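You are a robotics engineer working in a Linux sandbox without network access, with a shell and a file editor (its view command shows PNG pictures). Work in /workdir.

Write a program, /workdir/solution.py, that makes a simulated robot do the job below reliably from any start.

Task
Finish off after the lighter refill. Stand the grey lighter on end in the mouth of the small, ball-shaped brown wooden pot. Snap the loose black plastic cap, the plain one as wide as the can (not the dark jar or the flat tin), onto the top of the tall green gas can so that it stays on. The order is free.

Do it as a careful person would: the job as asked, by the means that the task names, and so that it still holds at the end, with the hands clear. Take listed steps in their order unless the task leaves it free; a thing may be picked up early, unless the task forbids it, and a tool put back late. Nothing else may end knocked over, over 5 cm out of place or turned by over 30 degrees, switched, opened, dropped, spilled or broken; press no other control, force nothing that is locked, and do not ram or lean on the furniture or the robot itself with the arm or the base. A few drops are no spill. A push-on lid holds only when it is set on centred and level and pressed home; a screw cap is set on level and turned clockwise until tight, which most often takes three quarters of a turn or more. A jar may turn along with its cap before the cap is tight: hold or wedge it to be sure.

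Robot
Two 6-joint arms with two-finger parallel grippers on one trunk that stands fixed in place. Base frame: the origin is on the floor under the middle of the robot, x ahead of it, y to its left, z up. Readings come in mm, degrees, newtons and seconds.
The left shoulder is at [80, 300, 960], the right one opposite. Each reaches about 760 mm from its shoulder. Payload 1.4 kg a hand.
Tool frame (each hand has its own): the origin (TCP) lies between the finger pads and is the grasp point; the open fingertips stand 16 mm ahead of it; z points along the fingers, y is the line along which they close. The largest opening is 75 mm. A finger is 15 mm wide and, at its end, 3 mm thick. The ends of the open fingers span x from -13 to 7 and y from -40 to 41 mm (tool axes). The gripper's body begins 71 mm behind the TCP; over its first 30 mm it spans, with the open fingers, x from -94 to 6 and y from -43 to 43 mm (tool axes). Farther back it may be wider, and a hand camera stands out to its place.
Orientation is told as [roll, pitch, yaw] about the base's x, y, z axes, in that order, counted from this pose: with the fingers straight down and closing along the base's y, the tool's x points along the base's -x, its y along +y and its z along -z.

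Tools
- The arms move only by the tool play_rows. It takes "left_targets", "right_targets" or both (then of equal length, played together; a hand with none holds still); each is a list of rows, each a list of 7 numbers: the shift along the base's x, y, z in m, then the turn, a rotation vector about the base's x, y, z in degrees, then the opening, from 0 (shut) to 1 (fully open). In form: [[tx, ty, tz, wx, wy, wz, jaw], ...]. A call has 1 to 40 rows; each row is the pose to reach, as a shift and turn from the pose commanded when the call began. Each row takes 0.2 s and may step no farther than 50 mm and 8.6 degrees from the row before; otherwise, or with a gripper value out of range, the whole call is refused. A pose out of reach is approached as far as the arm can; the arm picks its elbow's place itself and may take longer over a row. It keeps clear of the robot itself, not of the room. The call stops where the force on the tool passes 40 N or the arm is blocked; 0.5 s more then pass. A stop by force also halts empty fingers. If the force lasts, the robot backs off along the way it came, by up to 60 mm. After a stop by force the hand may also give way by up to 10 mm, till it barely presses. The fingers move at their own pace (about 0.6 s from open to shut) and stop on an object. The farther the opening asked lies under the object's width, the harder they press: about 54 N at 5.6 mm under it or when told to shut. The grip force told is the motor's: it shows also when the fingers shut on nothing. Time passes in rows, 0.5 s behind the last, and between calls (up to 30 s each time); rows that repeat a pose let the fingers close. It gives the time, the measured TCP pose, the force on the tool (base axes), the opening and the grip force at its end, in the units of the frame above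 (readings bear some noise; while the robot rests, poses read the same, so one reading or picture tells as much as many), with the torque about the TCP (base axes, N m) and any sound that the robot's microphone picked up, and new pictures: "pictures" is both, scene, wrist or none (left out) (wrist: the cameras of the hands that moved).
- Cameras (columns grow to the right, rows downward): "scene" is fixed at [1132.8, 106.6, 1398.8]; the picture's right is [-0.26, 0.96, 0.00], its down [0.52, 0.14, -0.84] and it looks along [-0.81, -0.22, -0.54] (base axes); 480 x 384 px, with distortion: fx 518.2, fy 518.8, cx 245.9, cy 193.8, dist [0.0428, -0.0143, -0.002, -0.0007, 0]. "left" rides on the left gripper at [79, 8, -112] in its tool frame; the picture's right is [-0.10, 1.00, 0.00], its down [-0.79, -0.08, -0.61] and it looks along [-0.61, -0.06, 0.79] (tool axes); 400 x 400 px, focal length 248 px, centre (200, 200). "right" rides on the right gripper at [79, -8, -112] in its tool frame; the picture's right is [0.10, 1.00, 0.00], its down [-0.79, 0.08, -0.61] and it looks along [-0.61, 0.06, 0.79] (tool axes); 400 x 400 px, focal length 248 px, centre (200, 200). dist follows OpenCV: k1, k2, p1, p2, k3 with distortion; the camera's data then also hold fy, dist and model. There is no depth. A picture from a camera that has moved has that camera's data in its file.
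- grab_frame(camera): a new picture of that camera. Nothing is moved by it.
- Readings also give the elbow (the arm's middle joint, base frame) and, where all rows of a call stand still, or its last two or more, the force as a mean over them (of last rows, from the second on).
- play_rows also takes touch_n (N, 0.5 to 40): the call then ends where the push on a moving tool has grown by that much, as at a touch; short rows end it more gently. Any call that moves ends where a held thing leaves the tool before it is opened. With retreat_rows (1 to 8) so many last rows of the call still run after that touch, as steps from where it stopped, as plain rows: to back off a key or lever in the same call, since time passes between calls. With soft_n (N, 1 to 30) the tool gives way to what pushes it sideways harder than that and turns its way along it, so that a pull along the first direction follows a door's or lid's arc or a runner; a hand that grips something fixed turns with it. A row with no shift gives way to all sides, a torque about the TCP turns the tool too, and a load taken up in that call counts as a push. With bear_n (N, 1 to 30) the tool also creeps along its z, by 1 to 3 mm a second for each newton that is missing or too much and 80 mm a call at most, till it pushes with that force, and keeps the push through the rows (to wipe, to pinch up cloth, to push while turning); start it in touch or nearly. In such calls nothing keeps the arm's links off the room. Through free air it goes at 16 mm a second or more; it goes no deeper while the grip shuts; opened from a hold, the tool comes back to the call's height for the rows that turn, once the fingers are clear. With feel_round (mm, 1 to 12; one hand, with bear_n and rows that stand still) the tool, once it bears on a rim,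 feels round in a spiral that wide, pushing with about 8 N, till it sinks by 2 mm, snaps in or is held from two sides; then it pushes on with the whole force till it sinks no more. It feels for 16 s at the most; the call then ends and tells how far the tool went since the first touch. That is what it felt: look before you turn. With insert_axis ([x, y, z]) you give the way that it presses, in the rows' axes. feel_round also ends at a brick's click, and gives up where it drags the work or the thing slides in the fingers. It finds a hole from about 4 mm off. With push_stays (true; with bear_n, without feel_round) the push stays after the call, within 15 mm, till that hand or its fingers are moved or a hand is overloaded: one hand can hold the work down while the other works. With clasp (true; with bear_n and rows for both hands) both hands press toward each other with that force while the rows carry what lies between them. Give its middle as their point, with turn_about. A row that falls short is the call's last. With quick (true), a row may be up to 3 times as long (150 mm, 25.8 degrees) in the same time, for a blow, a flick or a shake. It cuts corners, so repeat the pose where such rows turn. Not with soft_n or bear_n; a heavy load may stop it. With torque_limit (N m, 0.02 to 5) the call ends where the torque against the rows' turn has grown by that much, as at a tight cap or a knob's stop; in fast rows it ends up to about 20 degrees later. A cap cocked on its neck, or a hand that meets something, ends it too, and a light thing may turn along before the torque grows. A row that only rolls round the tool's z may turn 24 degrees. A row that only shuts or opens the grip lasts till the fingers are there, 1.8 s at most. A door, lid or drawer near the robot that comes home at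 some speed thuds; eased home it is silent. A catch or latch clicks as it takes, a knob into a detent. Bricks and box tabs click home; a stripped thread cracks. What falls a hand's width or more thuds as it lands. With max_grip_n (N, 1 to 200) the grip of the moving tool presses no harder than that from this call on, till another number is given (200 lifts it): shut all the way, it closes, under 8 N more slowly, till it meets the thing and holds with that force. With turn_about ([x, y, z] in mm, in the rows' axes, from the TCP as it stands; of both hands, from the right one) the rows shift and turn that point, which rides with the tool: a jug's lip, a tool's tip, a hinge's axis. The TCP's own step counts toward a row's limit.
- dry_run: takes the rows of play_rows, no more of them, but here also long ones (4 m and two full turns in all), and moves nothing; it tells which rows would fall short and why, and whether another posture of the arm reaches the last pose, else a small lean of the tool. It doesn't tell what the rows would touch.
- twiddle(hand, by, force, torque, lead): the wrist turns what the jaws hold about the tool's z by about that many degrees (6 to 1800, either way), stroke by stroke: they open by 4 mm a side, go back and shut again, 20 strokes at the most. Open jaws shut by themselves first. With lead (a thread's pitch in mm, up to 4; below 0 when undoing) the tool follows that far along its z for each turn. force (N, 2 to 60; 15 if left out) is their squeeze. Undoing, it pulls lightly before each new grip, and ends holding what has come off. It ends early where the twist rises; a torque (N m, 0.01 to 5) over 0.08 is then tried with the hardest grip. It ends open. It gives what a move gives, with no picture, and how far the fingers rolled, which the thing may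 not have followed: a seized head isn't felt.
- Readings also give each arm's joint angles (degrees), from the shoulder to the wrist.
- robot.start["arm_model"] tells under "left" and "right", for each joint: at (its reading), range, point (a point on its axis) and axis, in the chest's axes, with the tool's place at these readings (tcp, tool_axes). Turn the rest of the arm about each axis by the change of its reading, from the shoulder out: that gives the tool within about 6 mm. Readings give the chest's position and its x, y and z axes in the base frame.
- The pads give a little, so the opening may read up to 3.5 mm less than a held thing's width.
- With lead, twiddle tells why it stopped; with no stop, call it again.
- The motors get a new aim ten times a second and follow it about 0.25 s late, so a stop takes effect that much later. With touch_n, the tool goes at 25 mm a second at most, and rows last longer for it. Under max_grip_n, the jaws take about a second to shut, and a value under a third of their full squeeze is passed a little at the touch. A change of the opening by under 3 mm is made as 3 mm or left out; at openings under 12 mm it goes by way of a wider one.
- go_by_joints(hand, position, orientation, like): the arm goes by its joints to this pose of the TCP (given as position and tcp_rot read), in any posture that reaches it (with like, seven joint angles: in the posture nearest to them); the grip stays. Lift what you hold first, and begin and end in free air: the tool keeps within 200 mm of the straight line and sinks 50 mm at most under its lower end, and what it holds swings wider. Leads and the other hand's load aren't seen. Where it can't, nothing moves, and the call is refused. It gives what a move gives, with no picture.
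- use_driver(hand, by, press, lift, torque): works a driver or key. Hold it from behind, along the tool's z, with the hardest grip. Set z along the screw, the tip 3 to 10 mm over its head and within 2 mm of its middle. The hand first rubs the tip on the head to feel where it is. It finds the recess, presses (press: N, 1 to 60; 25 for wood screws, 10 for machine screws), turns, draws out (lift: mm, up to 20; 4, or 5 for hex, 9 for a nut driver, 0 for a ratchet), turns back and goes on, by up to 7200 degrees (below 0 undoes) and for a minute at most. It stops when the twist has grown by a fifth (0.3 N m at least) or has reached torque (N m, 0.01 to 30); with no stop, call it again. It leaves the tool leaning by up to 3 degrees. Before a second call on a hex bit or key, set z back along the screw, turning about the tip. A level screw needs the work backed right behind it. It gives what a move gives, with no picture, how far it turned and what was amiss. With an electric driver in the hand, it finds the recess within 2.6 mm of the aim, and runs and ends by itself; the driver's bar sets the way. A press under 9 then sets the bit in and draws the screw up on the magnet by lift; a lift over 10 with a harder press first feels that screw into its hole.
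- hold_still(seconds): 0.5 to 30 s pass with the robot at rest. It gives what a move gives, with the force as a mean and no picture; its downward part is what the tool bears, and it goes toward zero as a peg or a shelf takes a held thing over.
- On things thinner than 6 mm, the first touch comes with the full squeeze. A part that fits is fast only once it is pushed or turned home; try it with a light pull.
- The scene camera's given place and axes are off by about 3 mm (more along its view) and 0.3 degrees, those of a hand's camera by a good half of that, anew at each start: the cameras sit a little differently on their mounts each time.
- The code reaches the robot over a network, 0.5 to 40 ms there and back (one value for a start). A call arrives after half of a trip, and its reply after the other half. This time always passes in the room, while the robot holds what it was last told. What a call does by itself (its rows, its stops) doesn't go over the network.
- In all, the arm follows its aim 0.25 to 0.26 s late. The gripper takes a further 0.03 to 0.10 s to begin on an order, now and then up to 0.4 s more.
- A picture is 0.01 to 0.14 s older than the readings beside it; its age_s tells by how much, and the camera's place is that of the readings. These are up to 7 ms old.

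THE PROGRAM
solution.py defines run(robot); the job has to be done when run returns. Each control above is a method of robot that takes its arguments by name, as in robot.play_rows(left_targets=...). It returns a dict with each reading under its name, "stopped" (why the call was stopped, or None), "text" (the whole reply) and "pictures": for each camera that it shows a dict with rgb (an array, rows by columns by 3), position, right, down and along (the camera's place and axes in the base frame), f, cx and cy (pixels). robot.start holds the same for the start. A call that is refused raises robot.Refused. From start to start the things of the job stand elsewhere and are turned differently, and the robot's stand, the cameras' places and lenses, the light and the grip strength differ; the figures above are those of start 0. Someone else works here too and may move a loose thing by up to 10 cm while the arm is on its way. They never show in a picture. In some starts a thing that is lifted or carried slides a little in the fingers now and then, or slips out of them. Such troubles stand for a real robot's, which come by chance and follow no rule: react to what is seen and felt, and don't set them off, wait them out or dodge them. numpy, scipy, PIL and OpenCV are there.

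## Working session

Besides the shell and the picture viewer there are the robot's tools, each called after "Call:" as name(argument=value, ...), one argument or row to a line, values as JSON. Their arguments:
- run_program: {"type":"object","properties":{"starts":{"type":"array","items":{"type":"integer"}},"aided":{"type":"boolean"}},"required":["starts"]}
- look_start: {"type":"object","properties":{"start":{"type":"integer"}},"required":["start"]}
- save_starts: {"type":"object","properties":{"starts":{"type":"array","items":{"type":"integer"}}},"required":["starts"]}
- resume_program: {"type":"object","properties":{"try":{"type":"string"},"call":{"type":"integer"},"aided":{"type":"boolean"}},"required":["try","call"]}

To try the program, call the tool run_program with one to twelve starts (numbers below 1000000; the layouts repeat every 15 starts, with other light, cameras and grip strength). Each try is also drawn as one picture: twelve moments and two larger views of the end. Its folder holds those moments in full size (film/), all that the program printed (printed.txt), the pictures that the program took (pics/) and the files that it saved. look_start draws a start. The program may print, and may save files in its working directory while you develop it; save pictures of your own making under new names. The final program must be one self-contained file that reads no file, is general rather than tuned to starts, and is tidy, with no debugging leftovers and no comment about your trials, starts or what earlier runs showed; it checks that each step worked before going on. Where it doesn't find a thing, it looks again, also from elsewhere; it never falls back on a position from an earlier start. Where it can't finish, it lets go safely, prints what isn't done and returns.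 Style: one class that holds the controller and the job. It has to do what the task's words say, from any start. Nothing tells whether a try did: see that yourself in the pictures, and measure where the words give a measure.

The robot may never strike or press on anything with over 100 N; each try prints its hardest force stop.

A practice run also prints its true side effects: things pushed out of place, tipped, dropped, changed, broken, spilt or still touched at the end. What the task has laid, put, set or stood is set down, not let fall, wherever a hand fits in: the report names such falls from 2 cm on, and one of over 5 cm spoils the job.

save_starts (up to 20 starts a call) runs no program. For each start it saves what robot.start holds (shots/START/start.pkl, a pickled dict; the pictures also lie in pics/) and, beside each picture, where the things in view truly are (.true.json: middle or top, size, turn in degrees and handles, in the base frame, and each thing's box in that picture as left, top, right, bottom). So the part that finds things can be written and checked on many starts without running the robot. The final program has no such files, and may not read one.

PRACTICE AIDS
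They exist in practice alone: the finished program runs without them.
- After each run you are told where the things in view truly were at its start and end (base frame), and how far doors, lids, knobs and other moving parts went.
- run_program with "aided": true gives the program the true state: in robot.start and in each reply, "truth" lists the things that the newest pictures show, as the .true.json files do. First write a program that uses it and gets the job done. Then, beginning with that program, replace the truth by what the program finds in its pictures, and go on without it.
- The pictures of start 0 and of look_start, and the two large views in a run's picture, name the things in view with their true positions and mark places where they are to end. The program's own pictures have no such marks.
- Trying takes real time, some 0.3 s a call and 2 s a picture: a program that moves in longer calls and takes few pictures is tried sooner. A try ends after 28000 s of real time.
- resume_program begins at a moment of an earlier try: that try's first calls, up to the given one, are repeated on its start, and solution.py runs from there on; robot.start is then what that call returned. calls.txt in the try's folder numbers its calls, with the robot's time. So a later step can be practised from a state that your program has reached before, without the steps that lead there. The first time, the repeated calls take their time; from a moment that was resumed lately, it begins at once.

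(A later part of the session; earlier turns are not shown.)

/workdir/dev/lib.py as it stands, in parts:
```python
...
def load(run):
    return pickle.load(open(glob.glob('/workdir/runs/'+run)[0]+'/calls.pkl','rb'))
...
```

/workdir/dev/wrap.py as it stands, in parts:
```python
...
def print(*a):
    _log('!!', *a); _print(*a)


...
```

```bash
cd /workdir; python3 - <<'E'
import cv2,glob,numpy as np
fs=sorted(glob.glob('runs/064_start137732/pics/*.png'))
fs=[f for f in fs if 82<=int(f.split('/')[-1][:3])<=134]
print(len(fs))
ims=[]
for f in fs:
    im=cv2.imread(f); im=cv2.resize(im,(320,320)); cv2.putText(im,f.split('/')[-1][:-4],(3,14),0,.5,(0,255,255)); ims.append(im)
while len(ims)%5: ims.append(ims[0]*0)
cv2.imwrite('v/a.png',np.vstack([np.hstack(ims[i:i+5]) for i in range(0,len(ims),5)]))
E
cat mk.sh; ./mk.sh; head -c 300 solution.py
```

```text
18
#!/bin/sh
cd /workdir
if [ "$1" = final ]; then cat src/*.py > solution.py; else cat src/*.py dev/wrap.py > solution.py; fi
python3 -m py_compile solution.py && (python3 -m pyflakes solution.py 2>/dev/null | grep -v redefinition; true)
"""Stand the lighter in the wooden pot and snap the cap onto the gas can.

Things are found by fitting the outlines of their known shapes to the pictures. Every fit also
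corrects an estimate of how far each hand truly is from its readings, so that the last look before
a grasp or a placing gives the 
```

View /workdir/v/a.png

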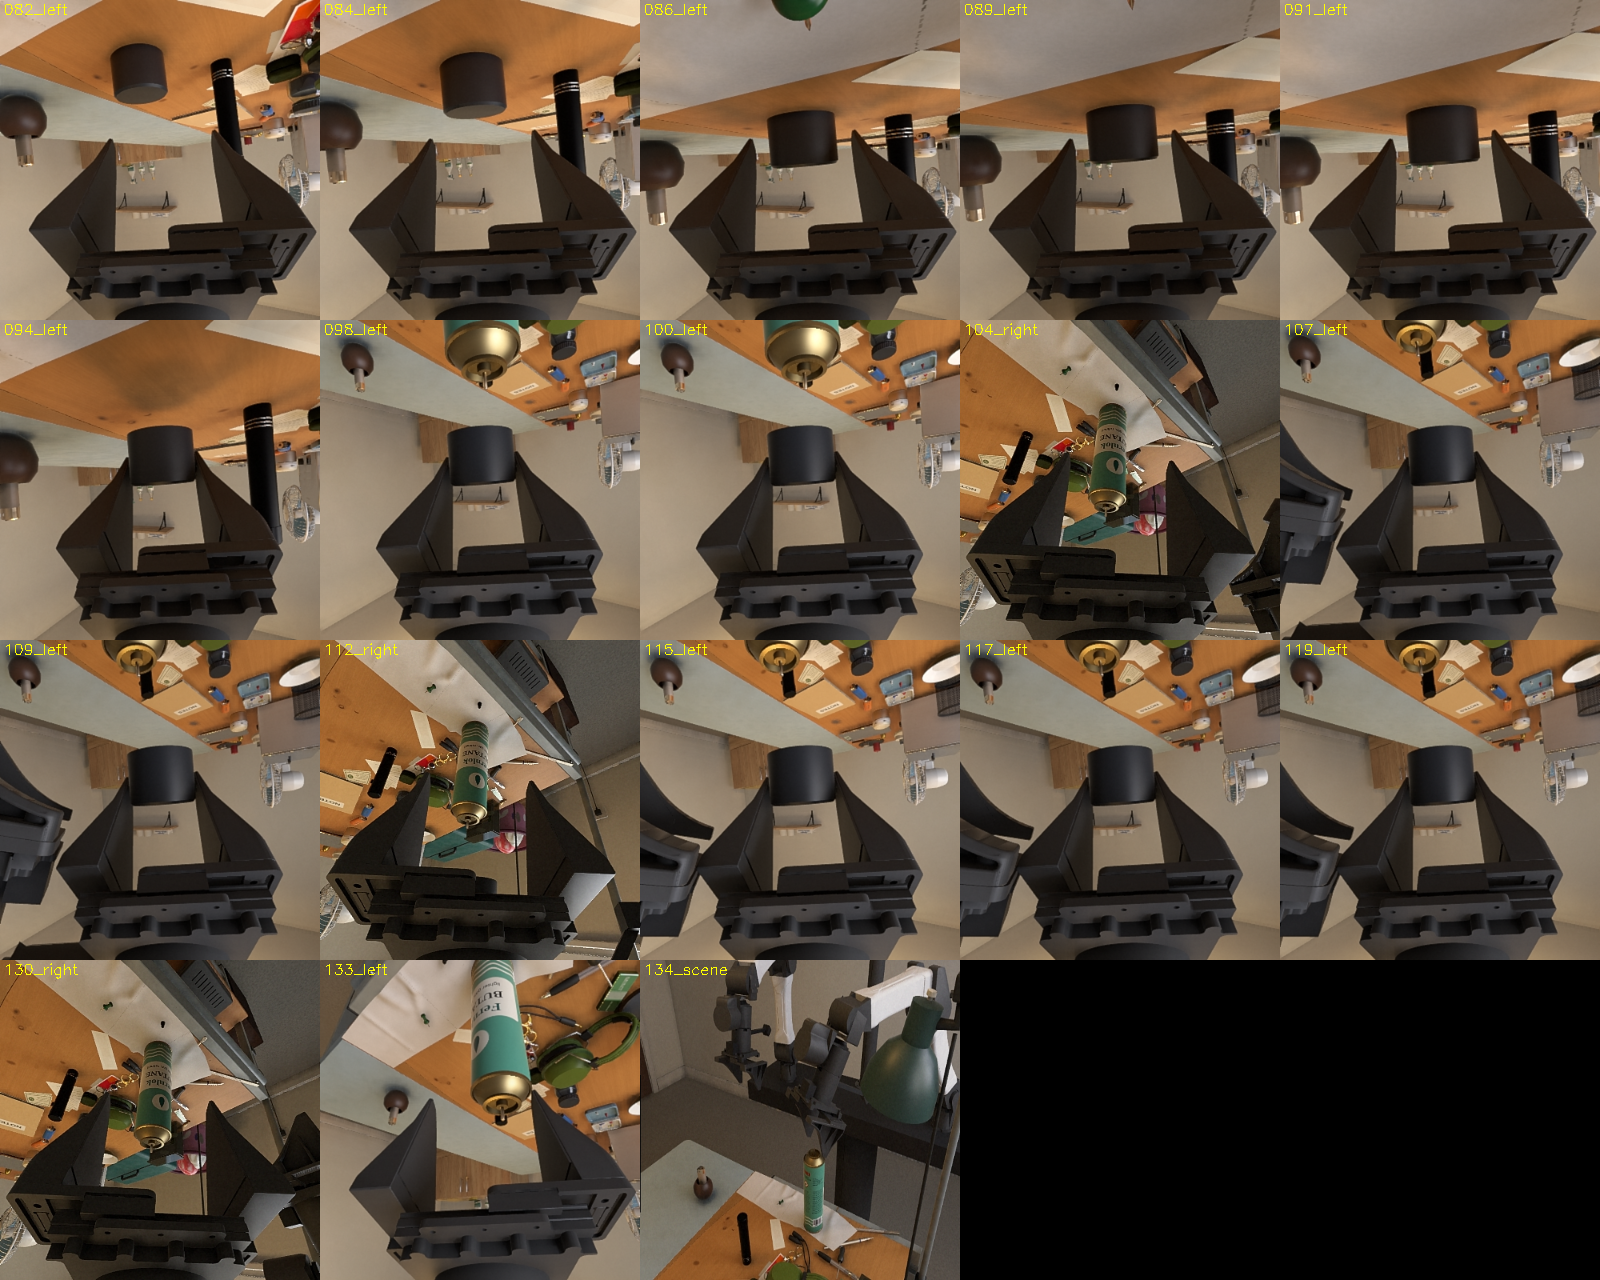

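Call:
run_program(
  starts=[137732],
)

```text
start 137732: the program ran to its end; ended at 205 s after 119 calls; force stops 0; side effects: none; picture: runs/065_start137732/film.png
truly, at the start (base frame, mm): pocket lighter middle [478.0, -5.0, 768.0], turned -85.0 degrees; small wooden pot middle [581.0, -265.0, 784.0], turned 71.0 degrees; butane can middle [499.0, 63.0, 857.0], turned -75.0 degrees; square file middle [433.0, 217.0, 763.0], turned -65.0 degrees; mechanical pencil middle [499.0, 169.0, 764.0], turned -48.0 degrees; steel micro spatula middle [465.0, 105.0, 762.0], turned 6.0 degrees; push pin middle [488.0, -47.0, 765.0], turned 76.0 degrees; stubby screwdriver middle [562.0, 171.0, 770.0], turned 14.0 degrees; can cap middle [600.0, -100.0, 778.0], turned 0.0 degrees; paper tissue strip middle [480.0, -24.0, 761.0], its own corners [[427.0, -193.0, 760.0], [523.0, -193.0, 760.0], [545.0, 145.0, 771.0], [441.0, 129.0, 763.0]], 100% lying open; ballpoint pen middle [566.0, 165.0, 765.0], turned -94.0 degrees; clipper lever middle [604.0, 241.0, 767.0], turned to -0.0 degrees (shut 0.0, open 360.0); nail clipper middle [605.0, 243.0, 765.0], turned -109.0 degrees; thick filling nozzle middle [450.0, 28.0, 767.0], turned 0.0 degrees; brass spacer middle [618.0, 281.0, 764.0], turned 16.0 degrees; chewing gum pack middle [617.0, 184.0, 764.0], turned -39.0 degrees
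truly, at the end (base frame, mm): pocket lighter middle [581.0, -264.0, 804.0], turned -81.0 degrees; small wooden pot middle [581.0, -265.0, 784.0], turned 71.0 degrees; butane can middle [501.0, 61.0, 857.0], turned -75.0 degrees; square file middle [433.0, 217.0, 763.0], turned -65.0 degrees; can cap middle [500.0, 61.0, 959.0], turned -7.0 degrees; mechanical pencil middle [499.0, 169.0, 764.0], turned -48.0 degrees; stubby screwdriver middle [562.0, 171.0, 770.0], turned 14.0 degrees; ballpoint pen middle [566.0, 165.0, 765.0], turned -94.0 degrees; thick filling nozzle middle [450.0, 28.0, 767.0], turned 0.0 degrees; push pin middle [488.0, -46.0, 765.0], turned 76.0 degrees; clipper lever middle [604.0, 241.0, 767.0], turned to -0.0 degrees (shut 0.0, open 360.0); paper tissue strip middle [480.0, -24.0, 761.0], its own corners [[427.0, -193.0, 760.0], [523.0, -193.0, 760.0], [545.0, 145.0, 771.0], [441.0, 129.0, 763.0]], 100% lying open; chewing gum pack middle [617.0, 184.0, 764.0], turned -39.0 degrees; splitter lead middle [580.0, 92.0, 764.0]; smoked box lid middle [682.0, 261.0, 863.0], turned to -0.0 degrees (shut 0.0, open 110.0); splitter socket middle [552.0, 47.0, 765.0], turned 82.0 degrees
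truly, parts that move: clipper lever turns from 0 (shut) to 360 (open) degrees: -0 at the start, -0 to -0 on the way, -0 at the end; torch button slides from 0 (shut) to 2 (open) mm: -0 at the start, -0 to -0 on the way, -0 at the end; gas lever slides from 0 (shut) to 3 (open) mm: -0 at the start, -0 to -0 on the way, -0 at the end; spark wheel turns from 0 (shut) to 360 (open) degrees: 0 at the start, 0 to 0 on the way, 0 at the end; valve stem slides from 0 (shut) to 2 (open) mm: -0 at the start, -0 to -0 on the way, -0 at the end; smoked box lid turns from 0 (shut) to 110 (open) degrees: -0 at the start, -0 to -0 on the way, -0 at the end
Setback: the left arm cannot reach.
t 204.6 calls 119 pics 48 cpu 19
```

```bash
cd /workdir; cat dev/wrap.py | head -90; grep -n "" runs/065_start137732/log.txt | sed -n '/fetch_cap/,$p' | cut -c1-200 | head -90
```

```text
# ---- dev wrapper
import pickle as _pk, time as _time, traceback as _tb
_NAMES = {'can': 'butane can', 'cap': 'can cap', 'pot': 'small wooden pot', 'lighter': 'pocket lighter', 'torch': 'pocket torch'}
_LOG = []
def _log(*a):
    _LOG.append(' '.join(str(x) for x in a))
def _r(v, n=1):
    return np.round(np.array(v, float), n).tolist()


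class _Rob:
    def __init__(s, robot):
        s.r, s.start, s.Refused, s.calls, s.truth, s.t = robot, robot.start, robot.Refused, [], {}, 0
        s.note(robot.start)
    def note(s, o):
        for t in o.get('truth') or []:
            s.truth[t['name']] = t
        s.t = o.get('t', s.t)
    def __getattr__(s, name):
        def call(**k):
            o = getattr(s.r, name)(**k)
            s.calls.append((name, k, o)); s.note(o)
            if name != 'grab_frame':
                h = 'left' if 'left_targets' in k else 'right'
                rows = k.get(h + '_targets') or []
                _log(f'#{len(s.calls)} t={s.t} {name} {h} n={len(rows)}', {a: b for a, b in k.items() if 'targets' not in a} or '', o[h + '_position'], o[h + '_tcp_rot'], 'w', o[h + '_grip_width'], 'F', o[h + '_force'], o['stopped'] or '', o.get('heard') or '')
            return o
        return call


class Dev(Job):
    def __init__(s, robot):
        s.shots = []; s.moves = []
        super().__init__(robot)
    def look(s, camera):
        s._ov = []
        s.shots.append([len(s.robot.calls) + 1, camera, None, s._ov])
        v = super().look(camera)
        s.shots[-1][2] = np.clip(np.square(v.image) - 8, 0, 255).astype(np.uint8)
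        return v
    def draw(s, view, name, fit, ok):
        if hasattr(fit, 'pose'):
            s._ov.append((name, ok, fit.merit, [project(view, p)[0] for _, p, _ in outline(view, view.shapes[name], fit.pose)]))
    def tr(s, name):
        t = s.robot.truth.get(_NAMES[name])
        return t
    def say(s, how, view, name, ok):
        fit = _LAST[0]
        msg = f'   [{len(s.robot.calls)} {view.hand or "scene"}] {how} {name} {"ok" if ok else "NO"} merit {fit.merit:.2f}'
        if hasattr(fit, 'pose'):
            msg += f' m {fit.match:.2f} sh {fit.shown:.2f} sur {fit.surprise:.1f} tw {_r(fit.twist[3:])}'
        if name in s.places:
            p = s.places[name]
            c = on_axis(p, BULK[name][1] / 2)
            msg += f' at {_r(c)}'
            if name == 'lighter': msg += f' hd {heading(p[0][:, 2]):.1f}'
            t = s.tr(name)
            if t and 'centre' in t:
                msg += f' err {_r((c - t["centre"])[:2])} true {t["centre"]} tilt {t.get("tilt")}'
                if name == 'lighter': msg += f' {t["yaw"] + 90}'
        if how == 'search' or name == s.focus or s.focus is None and (ok or fit.shown > 0.15) and name != "torch": _log(msg)
    def track(s, view, name):
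        ok = super().track(view, name); s.say('track', view, name, ok); s._ov.append((name, ok) + _LAST[1]); return ok
    def search(s, view, name, *a, **k):
        ok = super().search(view, name, *a, **k); s.say('search', view, name, ok); s._ov.append((name, ok) + _LAST[1]); return ok
    def drive(s, paths, **k):
        j0 = {h: s.joints(h) for h in paths}
        try:
            return super().drive(paths, **k)
        finally:
            for hand, path in paths.items():
                arm = s.arms[hand]
                _LOG[-1] += f' | miss {_r(twist_between(forward(arm, path[-1])[0], forward(arm, s.joints(hand))[0])[3:])}'
                s.moves.append((hand, j0[hand], path[-1], s.joints(hand), len(path), k))
    def check_cap(s, hand):
        _log('== check_cap')
        try:
            return super().check_cap(hand)
        finally:
            _log(f'   ONCAN {s.capped} merit {_LAST[0].merit:.2f}')
    focus = None
    def watch(s, hand, name, *a, **k):
        s.focus = name
        try:
            return super().watch(hand, name, *a, **k)
        finally:
            s.focus = None
    def check_grip(s, view):
91:== fetch_cap []
92:== find ['can']
93:== find ['cap']
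94:   [57 scene] track can ok merit 0.80 m 0.80 sh 1.00 sur 0.5 tw [-1.0, -0.5, -0.9] at [500.5, 67.4, 869.0]
95:   [57 scene] track pot ok merit 0.76 m 0.78 sh 1.00 sur 0.4 tw [-4.4, -6.0, -5.9] at [582.7, -257.8, 785.0]
96:   [57 scene] search cap NO merit 0.56 m 0.56 sh 1.00 sur 0.5 tw [-1.6, -4.5, -10.6]
97:== overlook ['right']
98:#58 t=93.5 play_rows right n=16  [413.4, -50.1, 994.4] [-5.8, -12.6, 39.7] w 75.1 F [-4.0, -3.5, -1.8]   | miss [-0.8, 0.8, 1.4]
99:   [59 right] track can ok merit 0.84 m 0.84 sh 1.00 sur 2.1 tw [2.6, 0.7, 6.2] at [501.3, 68.2, 869.0]
100:   [59 right] search cap ok merit 0.99 m 0.99 sh 1.00 sur 0.4 tw [21.3, -1.4, 0.0] at [602.7, -93.1, 778.5]
101:#60 t=98.7 play_rows right n=19  [342.9, -270.7, 966.7] [-5.2, -7.0, 2.5] w 75.1 F [4.0, 0.2, 2.5]   | miss [2.0, -1.5, 2.0]
102:== overlook ['left']
103:#61 t=103.1 play_rows left n=19  [400.3, 80.4, 993.9] [-0.6, -26.7, -32.7] w 75.1 F [-3.5, 2.6, -2.3]   | miss [-1.4, -2.8, -1.1]
104:   [62 left] track cap ok merit 0.99 m 0.99 sh 1.00 sur 0.8 tw [-15.6, 0.7, -20.3] at [602.5, -93.1, 778.5]
105:   [62 left] track can ok merit 0.91 m 0.91 sh 0.84 sur 1.3 tw [1.7, 1.9, 2.7] at [501.9, 68.1, 869.0]
106:   [62 left] track pot NO merit 0.00 m 0.43 sh 0.26 sur 0.4 tw [1.1, -0.0, 0.4] at [583.5, -257.1, 785.0]
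107:== take ['left', 'cap']
108:#63 t=110.9 play_rows left n=31  [559.9, -72.0, 862.0] [1.4, -44.3, -23.1] w 75.1 F [-5.6, 3.0, -0.2]   | miss [-0.1, 0.3, -0.7]
109:#64 t=111.8 play_rows left n=2  [566.2, -76.7, 848.3] [1.1, -45.1, -22.9] w 75.1 F [-2.0, 1.5, 0.9]   | miss [3.4, -1.5, 2.8]
110:   [65 left] track cap ok merit 0.99 m 0.99 sh 1.00 sur 2.7 tw [8.9, -4.8, 8.8] at [605.0, -94.8, 778.5]
111:#66 t=114.3 play_rows left n=9  [592.0, -85.4, 820.1] [0.8, -45.7, -21.7] w 75.1 F [-5.5, 4.6, 0.9]   | miss [1.5, 0.4, 0.6]
112:   [67 left] track cap ok merit 0.99 m 0.99 sh 1.00 sur 2.2 tw [5.1, -3.3, 0.2] at [605.8, -96.7, 778.5]
113:#68 t=116.7 play_rows left n=8  [602.9, -90.7, 782.0] [0.8, -45.6, -21.8] w 75.1 F [2.5, -2.2, 0.8]   | miss [1.7, 1.1, 2.1]
114:== settle ['left']
115:   [69 left] track cap ok merit 0.65 m 0.65 sh 1.00 sur 2.7 tw [4.7, -3.5, -3.3] at [606.8, -97.3, 778.5]
116:!! Setback: the left arm cannot reach.
117:== fetch_cap []
118:== find ['can']
119:== find ['cap']
120:== take ['left', 'cap']
121:#70 t=120.8 play_rows left n=15  [571.4, -81.4, 846.6] [0.7, -50.0, -22.1] w 75.1 F [-2.5, 1.5, 1.0]   | miss [-0.6, -1.1, -3.4]
122:   [71 left] track cap ok merit 0.99 m 0.99 sh 1.00 sur 0.7 tw [-0.7, -1.8, -0.2] at [606.6, -97.3, 778.5]
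123:#72 t=123.0 play_rows left n=7  [589.2, -88.4, 811.8] [0.7, -49.3, -22.2] w 75.1 F [-6.4, 4.9, 0.6]   | miss [-1.1, 1.5, -5.0]
124:   [73 left] track cap ok merit 0.99 m 0.99 sh 1.00 sur 1.6 tw [3.7, 0.5, 0.5] at [607.0, -97.5, 778.5]
125:#74 t=125.1 play_rows left n=7  [601.1, -91.0, 776.6] [0.8, -49.2, -22.1] w 75.1 F [-6.1, 4.2, 1.7]   | miss [0.3, 0.2, 0.4]
126:== settle ['left']
127:   [75 left] track cap ok merit 0.98 m 0.98 sh 1.00 sur 1.4 tw [2.3, -1.7, 0.3] at [607.4, -97.9, 778.5]
128:#76 t=128.0 play_rows left n=3 {'max_grip_n': 8} [603.4, -92.7, 778.4] [1.0, -49.9, -22.6] w 48.6 F [-2.4, 2.0, 0.9]   | miss [2.2, -1.6, 0.9]
129:#77 t=129.4 play_rows left n=4  [605.0, -93.0, 805.2] [0.9, -50.1, -22.5] w 48.6 F [0.0, -0.4, -1.4]   | miss [1.5, -0.0, -3.0]
130:   [78] grip cap merit 0.93 steady 0.90 tw [0.2, 0.6, -0.3, -1.1, -0.2, 1.3]  foot [17.5, 0.1, 22.2] pitch 52.7 
131:== seat_cap ['left']
132:== find ['can']
133:#79 t=136.3 play_rows left n=31  [505.0, 68.0, 1022.1] [-0.1, -50.5, -28.3] w 48.6 F [3.7, -2.4, 1.8]   | miss [1.5, 0.2, 4.9]
134:#80 t=137.3 play_rows left n=2  [502.8, 67.2, 1008.0] [0.1, -50.3, -28.6] w 48.6 F [3.1, -1.8, 2.8]   | miss [-0.1, -0.9, 1.3]
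135:   [81] grip cap merit 0.93 steady 0.87 tw [0.1, 0.5, -0.2, -1.0, 0.0, 1.6]  foot [17.7, 0.3, 22.4] pitch 52.7 
136:   [81 left] track can ok merit 0.80 m 0.80 sh 0.40 sur 0.9 tw [0.1, 0.7, -3.2] at [506.7, 64.7, 869.0]
137:#82 t=139.8 play_rows left n=5  [498.9, 68.4, 987.3] [0.6, -49.9, -29.8] w 52.4 F [-1.9, 0.8, -1.5]   | miss [-0.7, -1.0, -0.6]
138:   [83] grip cap merit 0.98 steady 0.97 tw [0.2, 0.6, -0.2, -1.0, 0.2, 0.7]  foot [17.5, 0.2, 22.1] pitch 52.7 
139:   [83 left] track can ok merit 0.85 m 0.85 sh 0.46 sur 0.7 tw [0.9, -0.8, -1.1] at [507.0, 64.5, 869.0]
140:#84 t=141.5 play_rows left n=4  [500.7, 71.6, 971.7] [0.6, -49.5, -29.2] w 52.4 F [0.1, -1.5, 0.7]   | miss [0.5, 3.0, -3.5]
141:== settle ['left']
142:   [85] grip cap merit 0.82 steady 0.79 tw [0.2, -3.8, -0.2, -2.9, 0.2, 2.1]  foot [17.6, 0.0, 21.9] pitch 52.7 
143:   [85 left] track can ok merit 0.87 m 0.87 sh 0.43 sur 0.7 tw [0.8, 0.4, -0.4] at [507.1, 64.6, 869.0]
144:#86 t=142.9 play_rows left n=2  [500.9, 69.1, 972.1] [0.0, -49.9, -29.2] w 52.4 F [-0.3, -0.5, 0.4]   | miss [-0.2, -0.8, -0.7]
145:   [87] grip cap merit 0.84 steady 0.72 tw [0.3, -4.7, -0.4, -2.8, 0.4, 2.5]  foot [17.7, 0.1, 21.9] pitch 52.7 
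146:   [87 left] track can ok merit 0.81 m 0.81 sh 0.43 sur 0.4 tw [-0.2, -0.3, -0.2] at [507.1, 64.5, 869.0]
147:#88 t=144.5 play_rows left n=3  [500.9, 68.5, 963.2] [0.4, -49.7, -29.2] w 52.4 F [0.9, 0.6, 1.4]   | miss [-0.1, -0.1, -2.5]
148:== settle ['left']
149:   [89] grip cap merit 0.93 steady 0.95 tw [0.2, 0.2, -0.1, -0.8, 0.1, 0.5]  foot [17.6, 0.1, 22.0] pitch 52.7 
150:   [89 left] track can ok merit 0.89 m 0.89 sh 0.43 sur 1.0 tw [-0.0, -1.3, -0.1] at [507.1, 64.5, 869.0]
151:#90 t=146.0 play_rows left n=3  [502.6, 65.1, 958.5] [-0.1, -50.3, -29.1] w 52.4 F [1.1, -0.2, 2.7]   | miss [1.4, -3.4, 0.9]
152:   [91] grip cap merit 0.79 steady 0.77 tw [0.4, -5.7, -0.4, -1.0, -0.1, 0.8]  foot [17.7, 0.0, 22.0] pitch 52.7 
153:== release ['left']
154:#92 t=147.5 play_rows left n=3 {'max_grip_n': 200} [502.3, 65.0, 957.9] [-0.2, -50.2, -28.9] w 75.1 F [-0.4, 0.0, 1.3]   | miss [0.1, -0.1, 0.4]
155:#93 t=149.5 play_rows left n=7  [455.2, 92.4, 983.3] [-0.2, -50.6, -28.8] w 75.1 F [2.5, -1.9, 0.3]   | miss [1.2, 1.5, -0.0]
156:== check_cap
157:   [94 left] track can ok merit 0.87 m 0.87 sh 0.61 sur 0.8 tw [0.5, 0.8, -2.2] at [507.3, 64.5, 869.0]
158:   ONCAN True merit 0.72
159:== press_cap []
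160:== find ['can']
161:#95 t=154.9 play_rows left n=21  [473.1, 81.5, 1006.7] [-0.2, -24.2, -28.6] w 75.1 F [-3.6, 2.7, -2.0]   | miss [-1.9, 0.3, -4.4]
162:== check_cap
163:   [96 left] track can ok merit 0.81 m 0.81 sh 0.86 sur 1.0 tw [-2.1, 0.6, -1.0] at [507.5, 64.3, 869.0]
164:   ONCAN True merit 0.86
165:#97 t=156.8 play_rows left n=3 {'max_grip_n': 200} [473.7, 81.1, 1007.2] [-0.2, -24.3, -28.7] w 0.0 F [-0.3, 0.5, -0.7]   | miss [0.2, -0.1, 1.0]
166:#98 t=160.2 play_rows left n=14  [500.6, 69.9, 1013.1] [-0.7, -24.9, -28.1] w 0.0 F [-2.4, 0.9, -0.3]   | miss [0.1, 0.3, 0.8]
167:   [99 left] track can ok merit 0.81 m 0.81 sh 0.71 sur 0.9 tw [0.2, 1.2, 0.4] at [507.7, 64.3, 869.0]
168:#100 t=163.0 play_rows left n=10  [500.8, 72.1, 1000.4] [-0.5, -24.6, -28.5] w 0.0 F [12.2, -6.5, 5.4]   | miss [0.3, 1.8, -2.6]
169:== settle ['left']
170:   [101 left] track can ok merit 0.79 m 0.79 sh 0.72 sur 0.5 tw [0.6, 0.6, -0.3] at [507.7, 64.3, 869.0]
171:#102 t=164.4 play_rows left n=2  [499.7, 70.0, 1000.9] [-0.4, -25.0, -28.6] w 0.0 F [4.0, -1.2, 1.8]   | miss [-1.4, -0.2, -1.8]
172:   [103 left] track can ok merit 0.79 m 0.79 sh 0.71 sur 1.7 tw [-0.6, -1.9, -0.9] at [507.7, 64.3, 869.0]
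173:== tap ['left']
174:#104 t=171.3 play_rows right n=29  [416.5, -5.8, 858.6] [-7.2, -73.1, 43.7] w 75.1 F [0.5, 0.5, 3.4]   | miss [-2.3, 1.7, -4.4]
175:   [105 right] track can ok merit 0.86 m 0.86 sh 1.00 sur 1.4 tw [2.0, 2.1, 4.3] at [507.7, 64.4, 869.0]
176:#106 t=174.3 play_rows right n=11  [460.1, 27.6, 862.7] [-8.3, -73.6, 44.1] w 75.1 F [-2.0, -2.6, 1.7]   | miss [1.4, -0.7, 0.7]
177:   [107 right] track can ok merit 0.73 m 0.73 sh 0.77 sur 2.3 tw [2.7, -2.0, 3.7] at [507.9, 64.6, 869.0]
178:#108 t=177.5 play_rows right n=11  [503.7, 62.1, 857.7] [-8.9, -74.6, 45.3] w 75.1 F [-3.1, -2.2, 1.9]   | miss [0.7, 0.7, 0.9]
179:== settle ['right']
180:   [109 right] track can ok merit 0.82 m 0.82 sh 0.43 sur 1.2 tw [2.4, 1.6, -0.1] at [508.1, 64.7, 869.0]
```

```bash
cd /workdir; for n in 078_left 082_left 084_left 086_left 089_left 091_left 094_left 098_left 100_left 104_right 107_left 109_left 112_right 115_left 117_left 119_left 130_right 133_left; do python3 -c "
import json,sys
d=json.load(open('runs/064_start137732/pics/$n.json'))
print('$n',d['position'],[round(x,2) for x in d['along']])"; done; sed -n 143,175p runs/064_start137732/calls.txt; head -5 runs/064_start137732/calls.txt
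```

```text
078_left [291.3, 156.2, 1057.7] [0.72, -0.55, -0.43]
082_left [449.8, 2.1, 862.2] [0.88, -0.47, -0.07]
084_left [466.7, -23.8, 832.1] [0.89, -0.46, -0.04]
086_left [476.0, -29.8, 789.8] [0.89, -0.45, -0.04]
089_left [479.0, -31.8, 790.1] [0.89, -0.45, -0.02]
091_left [482.1, -32.7, 791.0] [0.89, -0.45, -0.04]
094_left [481.9, -30.3, 818.6] [0.89, -0.46, -0.05]
098_left [388.2, 139.6, 1021.9] [0.82, -0.57, -0.02]
100_left [388.1, 139.7, 1021.9] [0.82, -0.57, -0.02]
104_right [317.3, -87.5, 1076.3] [0.61, 0.53, -0.58]
107_left [376.9, 156.2, 1065.2] [0.84, -0.53, -0.06]
109_left [376.9, 156.0, 1065.1] [0.84, -0.53, -0.06]
112_right [314.4, -92.6, 1089.7] [0.62, 0.53, -0.58]
115_left [376.8, 153.4, 1064.0] [0.84, -0.54, -0.05]
117_left [376.9, 153.4, 1064.0] [0.84, -0.54, -0.05]
119_left [377.0, 153.4, 1064.0] [0.84, -0.54, -0.05]
130_right [322.7, -89.3, 1081.3] [0.62, 0.52, -0.58]
133_left [383.7, 136.0, 1036.7] [0.69, -0.54, -0.49]
143 269.0 s play_rows
144 271.0 s hold_still
145 274.6 s play_rows
1 0.1 s grab_frame
2 5.4 s play_rows
3 5.5 s grab_frame
4 12.4 s play_rows
5 12.5 s grab_frame
```

```bash
cd /workdir; python3 - <<'E'
import cv2,glob,numpy as np,json
fs=sorted(glob.glob('runs/064_start137732/pics/*.png'))
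fs=[f for f in fs if 130<=int(f.split('/')[-1][:3])]
ims=[]
for f in fs:
    d=json.load(open(f[:-3]+'json')); print(f[-14:],d['position'],[round(x,2) for x in d['along']])
    im=cv2.imread(f); im=cv2.resize(im,(300,300)); cv2.putText(im,f.split('/')[-1][:-4],(3,14),0,.5,(0,255,255)); ims.append(im)
while len(ims)%5: ims.append(ims[0]*0)
cv2.imwrite('v/a.png',np.vstack([np.hstack(ims[i:i+5]) for i in range(0,len(ims),5)]))
E
grep -n "def locate" -A62 src/2_vision.py; grep -n "def clearance" -A12 src/3_arm.py; grep -n "def hand_balls" -A16 src/3_arm.py
```

```text
/130_right.png [322.7, -89.3, 1081.3] [0.62, 0.52, -0.58]
s/133_left.png [383.7, 136.0, 1036.7] [0.69, -0.54, -0.49]
/134_scene.png [1042.6, 353.2, 1389.5] [-0.74, -0.44, -0.51]
/137_right.png [317.8, -84.1, 1078.3] [0.61, 0.53, -0.59]
/140_right.png [325.5, -84.7, 1072.4] [0.64, 0.56, -0.53]
/142_right.png [359.6, -115.5, 1048.8] [0.79, 0.51, -0.33]
/144_right.png [343.4, -190.0, 1093.7] [0.7, 0.29, -0.65]
/146_right.png [417.3, -190.9, 1072.2] [0.8, 0.26, -0.54]
/149_right.png [329.8, -308.2, 1089.6] [0.75, -0.0, -0.66]
/151_right.png [402.5, -301.7, 1070.1] [0.83, 0.01, -0.55]
/152_scene.png [1042.6, 353.2, 1389.5] [-0.74, -0.44, -0.51]
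s/155_left.png [383.6, 139.2, 1032.0] [0.72, -0.54, -0.45]
s/158_left.png [383.7, 139.1, 1032.0] [0.72, -0.54, -0.45]
/163_right.png [319.7, -89.5, 1077.8] [0.62, 0.53, -0.58]
338:def locate(view, name, guesses, window, expect, judge=None):
339-    """The best fit of a thing from the most promising guessed poses; expect gives a guess its prior."""
340-    def rated(pose):
341-        prior = expect(pose)
342-        fit = fit_outline(view, view.shapes[name], pose, prior.pose, prior.covariance)
343-        fit.prior = prior
344-        fit.merit = fit.match * looks_right(view, name, fit.pose) * np.interp(fit.shown, (0.15, 0.4), (0, 1))
345-        fit.merit *= np.interp(fit.surprise, (3.5, 7), (1, 0.4)) * (judge(view, fit.pose) if judge else 1)
346-        return fit
347-
348-    ranked = []
349-    for pose in guesses:
350-        pixels, depth = project(view, SHAPES[name][0].points[::14] @ pose[0].T + pose[1])
351-        beyond = np.maximum(-pixels, pixels - view.free.shape[::-1]).max(1)
352-        if depth.min() > 15 and beyond.min() < 0:
353-            pixel_window = int(np.clip(window * view.focal[0] / depth.mean(), 4, MARGIN // 2))
354-            ranked.append(slide(view, name, pose, pixel_window // 2 * 2))
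355-    ranked.sort(key=lambda entry: -entry[0])
356-    fits, tried = [], []
357-    for _, pose in ranked:
358-        if len(fits) >= max(12, len(guesses) // 30):
359-            break
360-        if sum(np.linalg.norm(pose[1] - place) < 25 for place in tried) < 4:
361-            tried.append(pose[1])
362-            fits.append(rated(pose))
363-    if judge is lighter_likeness:
364-        for fit in sorted(fits, key=lambda fit: -fit.match - 2 * fit.merit)[:8]:
365-            for pose in (fit.pose, end_for_end(fit.pose)):
366-                fits += [rated((pose[0], on_axis(pose, z))) for z in (-8, 0, 8)]
367-    return max(fits, key=lambda fit: fit.merit, default=SimpleNamespace(merit=0.0, shown=0.0))
368-
369-
370-def blank_out(view, name, pose):
371-    """Keep the pixels of a thing out of all further fits in a view."""
372-    pixels = project(view, view.shapes[name][0].points @ pose[0].T + pose[1])[0]
373-    cover = cv2.fillConvexPoly(np.zeros_like(view.free), cv2.convexHull(pixels.astype(np.int32)), 1)
374-    view.free, view.maps = view.free * (1 - cv2.dilate(cover, np.ones((7, 7)))), {}
375-
376-
377-def measure_mount(picture, camera, opening):
378-    """Where the open fingertips appear in the tool frame, seen by a camera at its told place in it."""
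379-    view = make_view(picture)
380-    view.camera, view.free[192:] = camera, 0
381-    shape = [contour((FINGERTIP + [0, opening / 2, 0]) * [1, side, 1], 'dark inside') for side in (-1, 1)]
382-    prior, covariance = (np.eye(3), np.zeros(3)), spread(0.15, 0.15, 0.15, 1.8, 1.8, 1.8)
383-    starts = [(np.eye(3), camera[0] @ [x, y, 0]) for x in (-2.5, 0, 2.5) for y in (-2.5, 0, 2.5)]
384-    return max((fit_outline(view, shape, pose, prior, covariance) for pose in starts), key=lambda fit: fit.match)
385-
386-
387-def bare_table(view, xs, ys):
388-    """For each point of a grid on the table, its distance from the border of the widest plain patch."""
389-    pixels = project(view, np.stack([*np.meshgrid(xs, ys, indexing='ij'), np.full((len(xs), len(ys)), TABLE)], 2))[0]
390-    smooth = cv2.GaussianBlur(view.image, (0, 0), 1.5)
391-    slope = np.hypot(*(cv2.Sobel(smooth, cv2.CV_32F, *order) / 8 for order in ((1, 0), (0, 1)))).max(2)
392-    plain = np.pad((sample(slope, pixels) < 0.07) & (sample(view.free, pixels) > 0.99), 1)
393-    count, labels = cv2.connectedComponents(plain.astype(np.uint8), connectivity=4)
394-    weight = np.bincount(labels.ravel(), np.pad(sample(view.light, pixels), 1).ravel() ** 3 * plain.ravel(), count)
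395-    patch = (plain & (labels == weight.argmax())).astype(np.uint8)
396-    return cv2.distanceTransform(patch, cv2.DIST_L2, 5)[1:-1, 1:-1] * (xs[1] - xs[0])
73:def clearance(balls, middle, radius, top):
74-    """The least distance from the balls to an upright cylinder."""
75-    side, above = np.hypot(*(balls[:, :2] - middle[:2]).T) - radius, balls[:, 2] - top
76-    distance = np.hypot(np.maximum(side, 0), np.maximum(above, 0)) + np.minimum(np.maximum(side, above), 0)
77-    return (distance - balls[:, 3]).min()
78-
79-
80-def between(start, end, mm, degrees):
81-    """Poses along the straight way from one pose to another, no farther apart than given."""
82-    twist = twist_between(start, end)
83-    count = int(max(np.linalg.norm(twist[:3]) / degrees, np.linalg.norm(twist[3:]) / mm)) + 1
84-    return [nudge(start, twist * (i + 1) / count) for i in range(count)]
85-
60:def hand_balls(hand, opening):
61-    """Balls (x, y, z, radius) in the tool frame that cover the fingers, the gripper, the wrist and the camera."""
62-    w, lens = opening / 2, 7.5 if hand == 'left' else -7.5
63-    chains = [[(-44, 0, -110, 36), (-44, 0, -230, 38)],
64-              [(6, 0, -110, 12), (79, lens, -112, 12), (79, lens, -112, CAMERA_RADIUS)]]
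65-    for side in (-1, 1):
66-        chains += [np.array(chain) * [1, side, 1, 1] for chain in (
67-            [(5, w + 1, 15, 1.5), (-3, w + 1, 15, 1.5), (-42, w + 4, -27, 4), (-88, w + 8, -50, 7), (-88, 37, -76, 6),
68-             (-88, 37, -95, 6), (0, 37, -95, 6)],
69-            [(5, w + 1, 15, 1.5), (1, w + 6, -30, 6), (2, w + 11, -64, 11), (-88, w + 8, -58, 9)])]
70-    return np.concatenate([np.linspace(a, b, 7) for chain in chains for a, b in zip(chain, chain[1:])])
71-
72-
73-def clearance(balls, middle, radius, top):
74-    """The least distance from the balls to an upright cylinder."""
75-    side, above = np.hypot(*(balls[:, :2] - middle[:2]).T) - radius, balls[:, 2] - top
76-    distance = np.hypot(np.maximum(side, 0), np.maximum(above, 0)) + np.minimum(np.maximum(side, above), 0)
```

View /workdir/v/a.png

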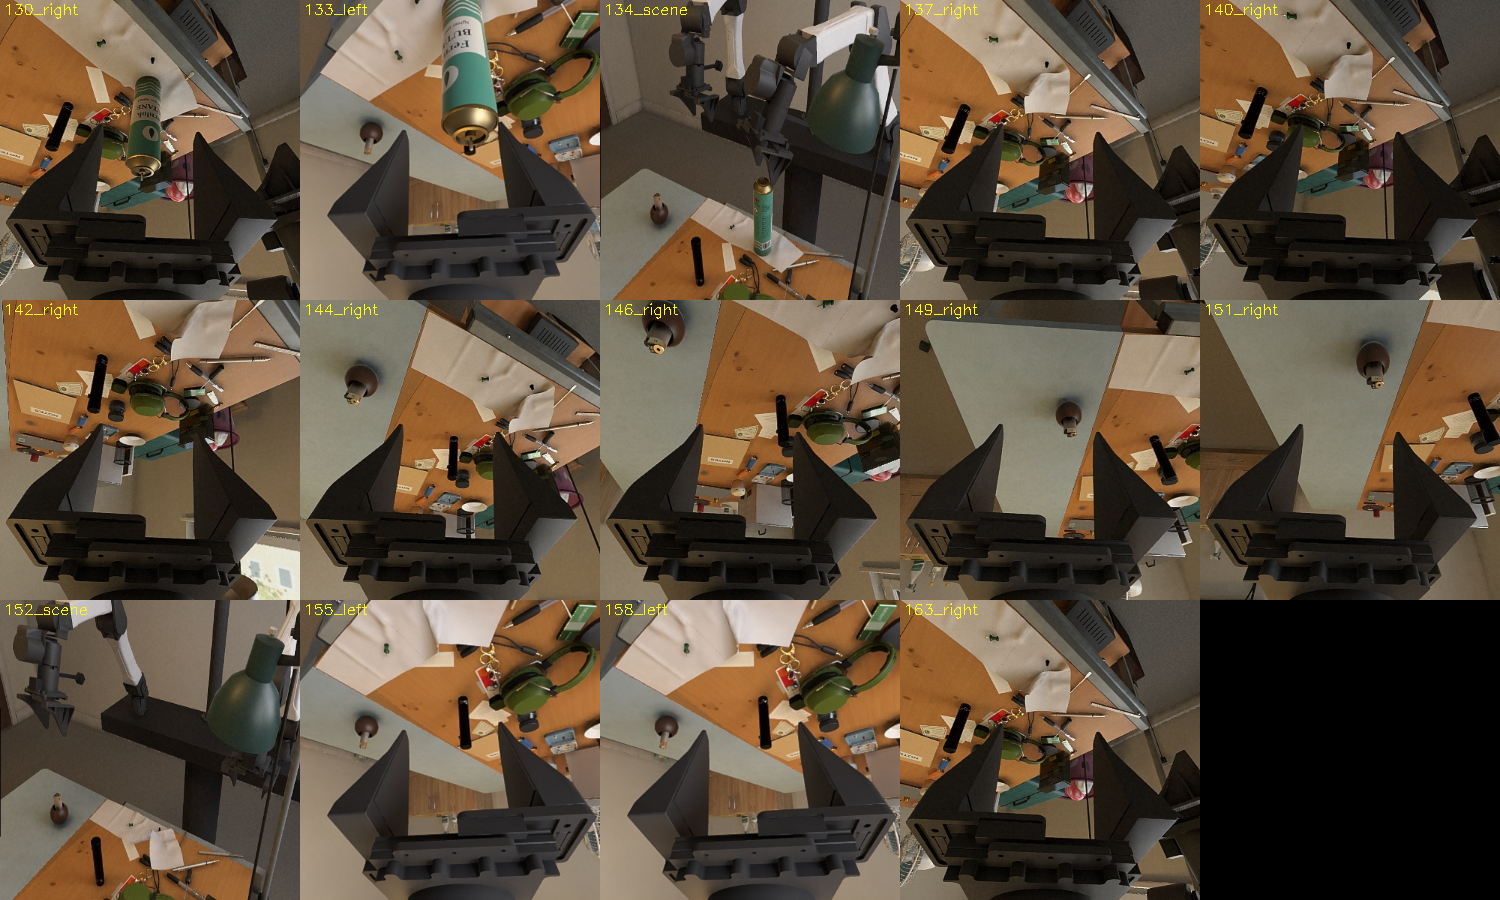

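```bash
cd /workdir; ls runs/064_start137732/film; cat > solution.py <<'E'
def run(robot):
    s = robot.start
    for k in ('t','left_position','left_tcp_rot','left_joint angles','left_force','right_position','right_tcp_rot','right_joint angles','stopped','heard'):
        print(k, s.get(k))
    print(s.get('text','')[:900])
E
```

```text
00_0s.png
01_12s.png
02_32s.png
03_55s.png
04_77s.png
05_95s.png
06_116s.png
07_145s.png
08_175s.png
09_207s.png
10_236s.png
11_275s.png
```

Call:
resume_program(
  try="064_start137732",
  call=113,
  aided=true,
)

```text
start 137732: the program ran to its end; ended at 200 s after 0 calls; force stops 0; side effects: butane can tipped; butane can/cap tipped; butane can on the floor; butane can/cap on the floor; butane can was pushed out of place; butane can was dropped, not set down; picture: runs/066_start137732/film.png
truly, at the start (base frame, mm): pocket lighter middle [478.0, -5.0, 768.0], turned -85.0 degrees; small wooden pot middle [581.0, -265.0, 784.0], turned 71.0 degrees; butane can middle [499.0, 63.0, 857.0], turned -75.0 degrees; square file middle [433.0, 217.0, 763.0], turned -65.0 degrees; mechanical pencil middle [499.0, 169.0, 764.0], turned -48.0 degrees; steel micro spatula middle [465.0, 105.0, 762.0], turned 6.0 degrees; push pin middle [488.0, -47.0, 765.0], turned 76.0 degrees; stubby screwdriver middle [562.0, 171.0, 770.0], turned 14.0 degrees; can cap middle [600.0, -100.0, 778.0], turned 0.0 degrees; paper tissue strip middle [480.0, -24.0, 761.0], its own corners [[427.0, -193.0, 760.0], [523.0, -193.0, 760.0], [545.0, 145.0, 771.0], [441.0, 129.0, 763.0]], 100% lying open; ballpoint pen middle [566.0, 165.0, 765.0], turned -94.0 degrees; clipper lever middle [604.0, 241.0, 767.0], turned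 to -0.0 degrees (shut 0.0, open 360.0); nail clipper middle [605.0, 243.0, 765.0], turned -109.0 degrees; thick filling nozzle middle [450.0, 28.0, 767.0], turned 0.0 degrees; brass spacer middle [618.0, 281.0, 764.0], turned 16.0 degrees; chewing gum pack middle [617.0, 184.0, 764.0], turned -39.0 degrees
truly, at the end (base frame, mm): pocket lighter middle [579.0, -264.0, 804.0], turned -82.0 degrees; small wooden pot middle [581.0, -265.0, 784.0], turned 71.0 degrees; butane can middle [811.0, -524.0, 26.0], turned -65.0 degrees; square file middle [433.0, 217.0, 763.0], turned -65.0 degrees; mechanical pencil middle [499.0, 169.0, 764.0], turned -48.0 degrees; steel micro spatula middle [465.0, 105.0, 762.0], turned 6.0 degrees; stubby screwdriver middle [562.0, 171.0, 770.0], turned 14.0 degrees; ballpoint pen middle [566.0, 165.0, 765.0], turned -94.0 degrees; thick filling nozzle middle [455.0, 28.0, 767.0], turned 1.0 degrees; clipper lever middle [604.0, 241.0, 767.0], turned to -0.0 degrees (shut 0.0, open 360.0); nail clipper middle [605.0, 243.0, 765.0], turned -109.0 degrees; brass spacer middle [618.0, 281.0, 764.0], turned 16.0 degrees; chewing gum pack middle [617.0, 184.0, 764.0], turned -39.0 degrees; splitter lead middle [580.0, 92.0, 763.0]; push pin middle [486.0, -64.0, 765.0], turned 36.0 degrees; splitter socket middle [552.0, 47.0, 765.0], turned 82.0 degrees
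truly, parts that move: clipper lever turns from 0 (shut) to 360 (open) degrees: -0 at the start, -0 to -0 on the way, -0 at the end; torch button slides from 0 (shut) to 2 (open) mm: -0 at the start, -0 to -0 on the way, -0 at the end
t 200.4
left_position [349.7, 252.0, 914.2]
left_tcp_rot [-2.7, -4.8, -2.2]
left_joint angles [7.4, 11.2, 0.0, 106.7, 57.0, 87.8, 5.2]
left_force [4.0, -0.8, 0.2]
right_position [344.3, -266.4, 969.8]
right_tcp_rot [-4.9, -8.3, 1.1]
right_joint angles [9.0, 5.6, 0.0, 100.3, 66.6, 96.0, 7.9]
stopped None
heard thud
t: 200.4
left_position: [349.7, 252.0, 914.2]
left_tcp_rot: [-2.7, -4.8, -2.2]
left_force: [4.0, -0.8, 0.2]
left_mean force: [4.84, -1.17, 0.77]
left_wrist_torque: [-0.02, 0.01, -0.01]
left_grip_width: 74.5
left_grip_force: 0.1
left_joint angles: [7.4, 11.2, 0.0, 106.7, 57.0, 87.8, 5.2]
left_elbow: [131.0, 290.9, 1218.9]
right_position: [344.3, -266.4, 969.8]
right_tcp_rot: [-4.9, -8.3, 1.1]
right_force: [2.0, 0.3, 0.9]
right_mean force: [2.91, 0.92, 1.45]
right_wrist_torque: [-0.02, 0.03, 0.01]
right_grip_width: 75.1
right_grip_force: 0.0
right_joint angles: [9.0, 5.6, 0.0, 100.3, 66.6, 96.0, 7.9]
right_elbow: [105.1, -292.8, 1223.0]
left joints allow a turn about the tool's z of: [130.0, -120.0]
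chest position: [-0.1, 0.2, 960.1]
chest axes: [[1.0, 0.0, 0.0], [0.0, 1.0, 0.0], [0.0, 0.0, 1.0]]
heard: thud
```

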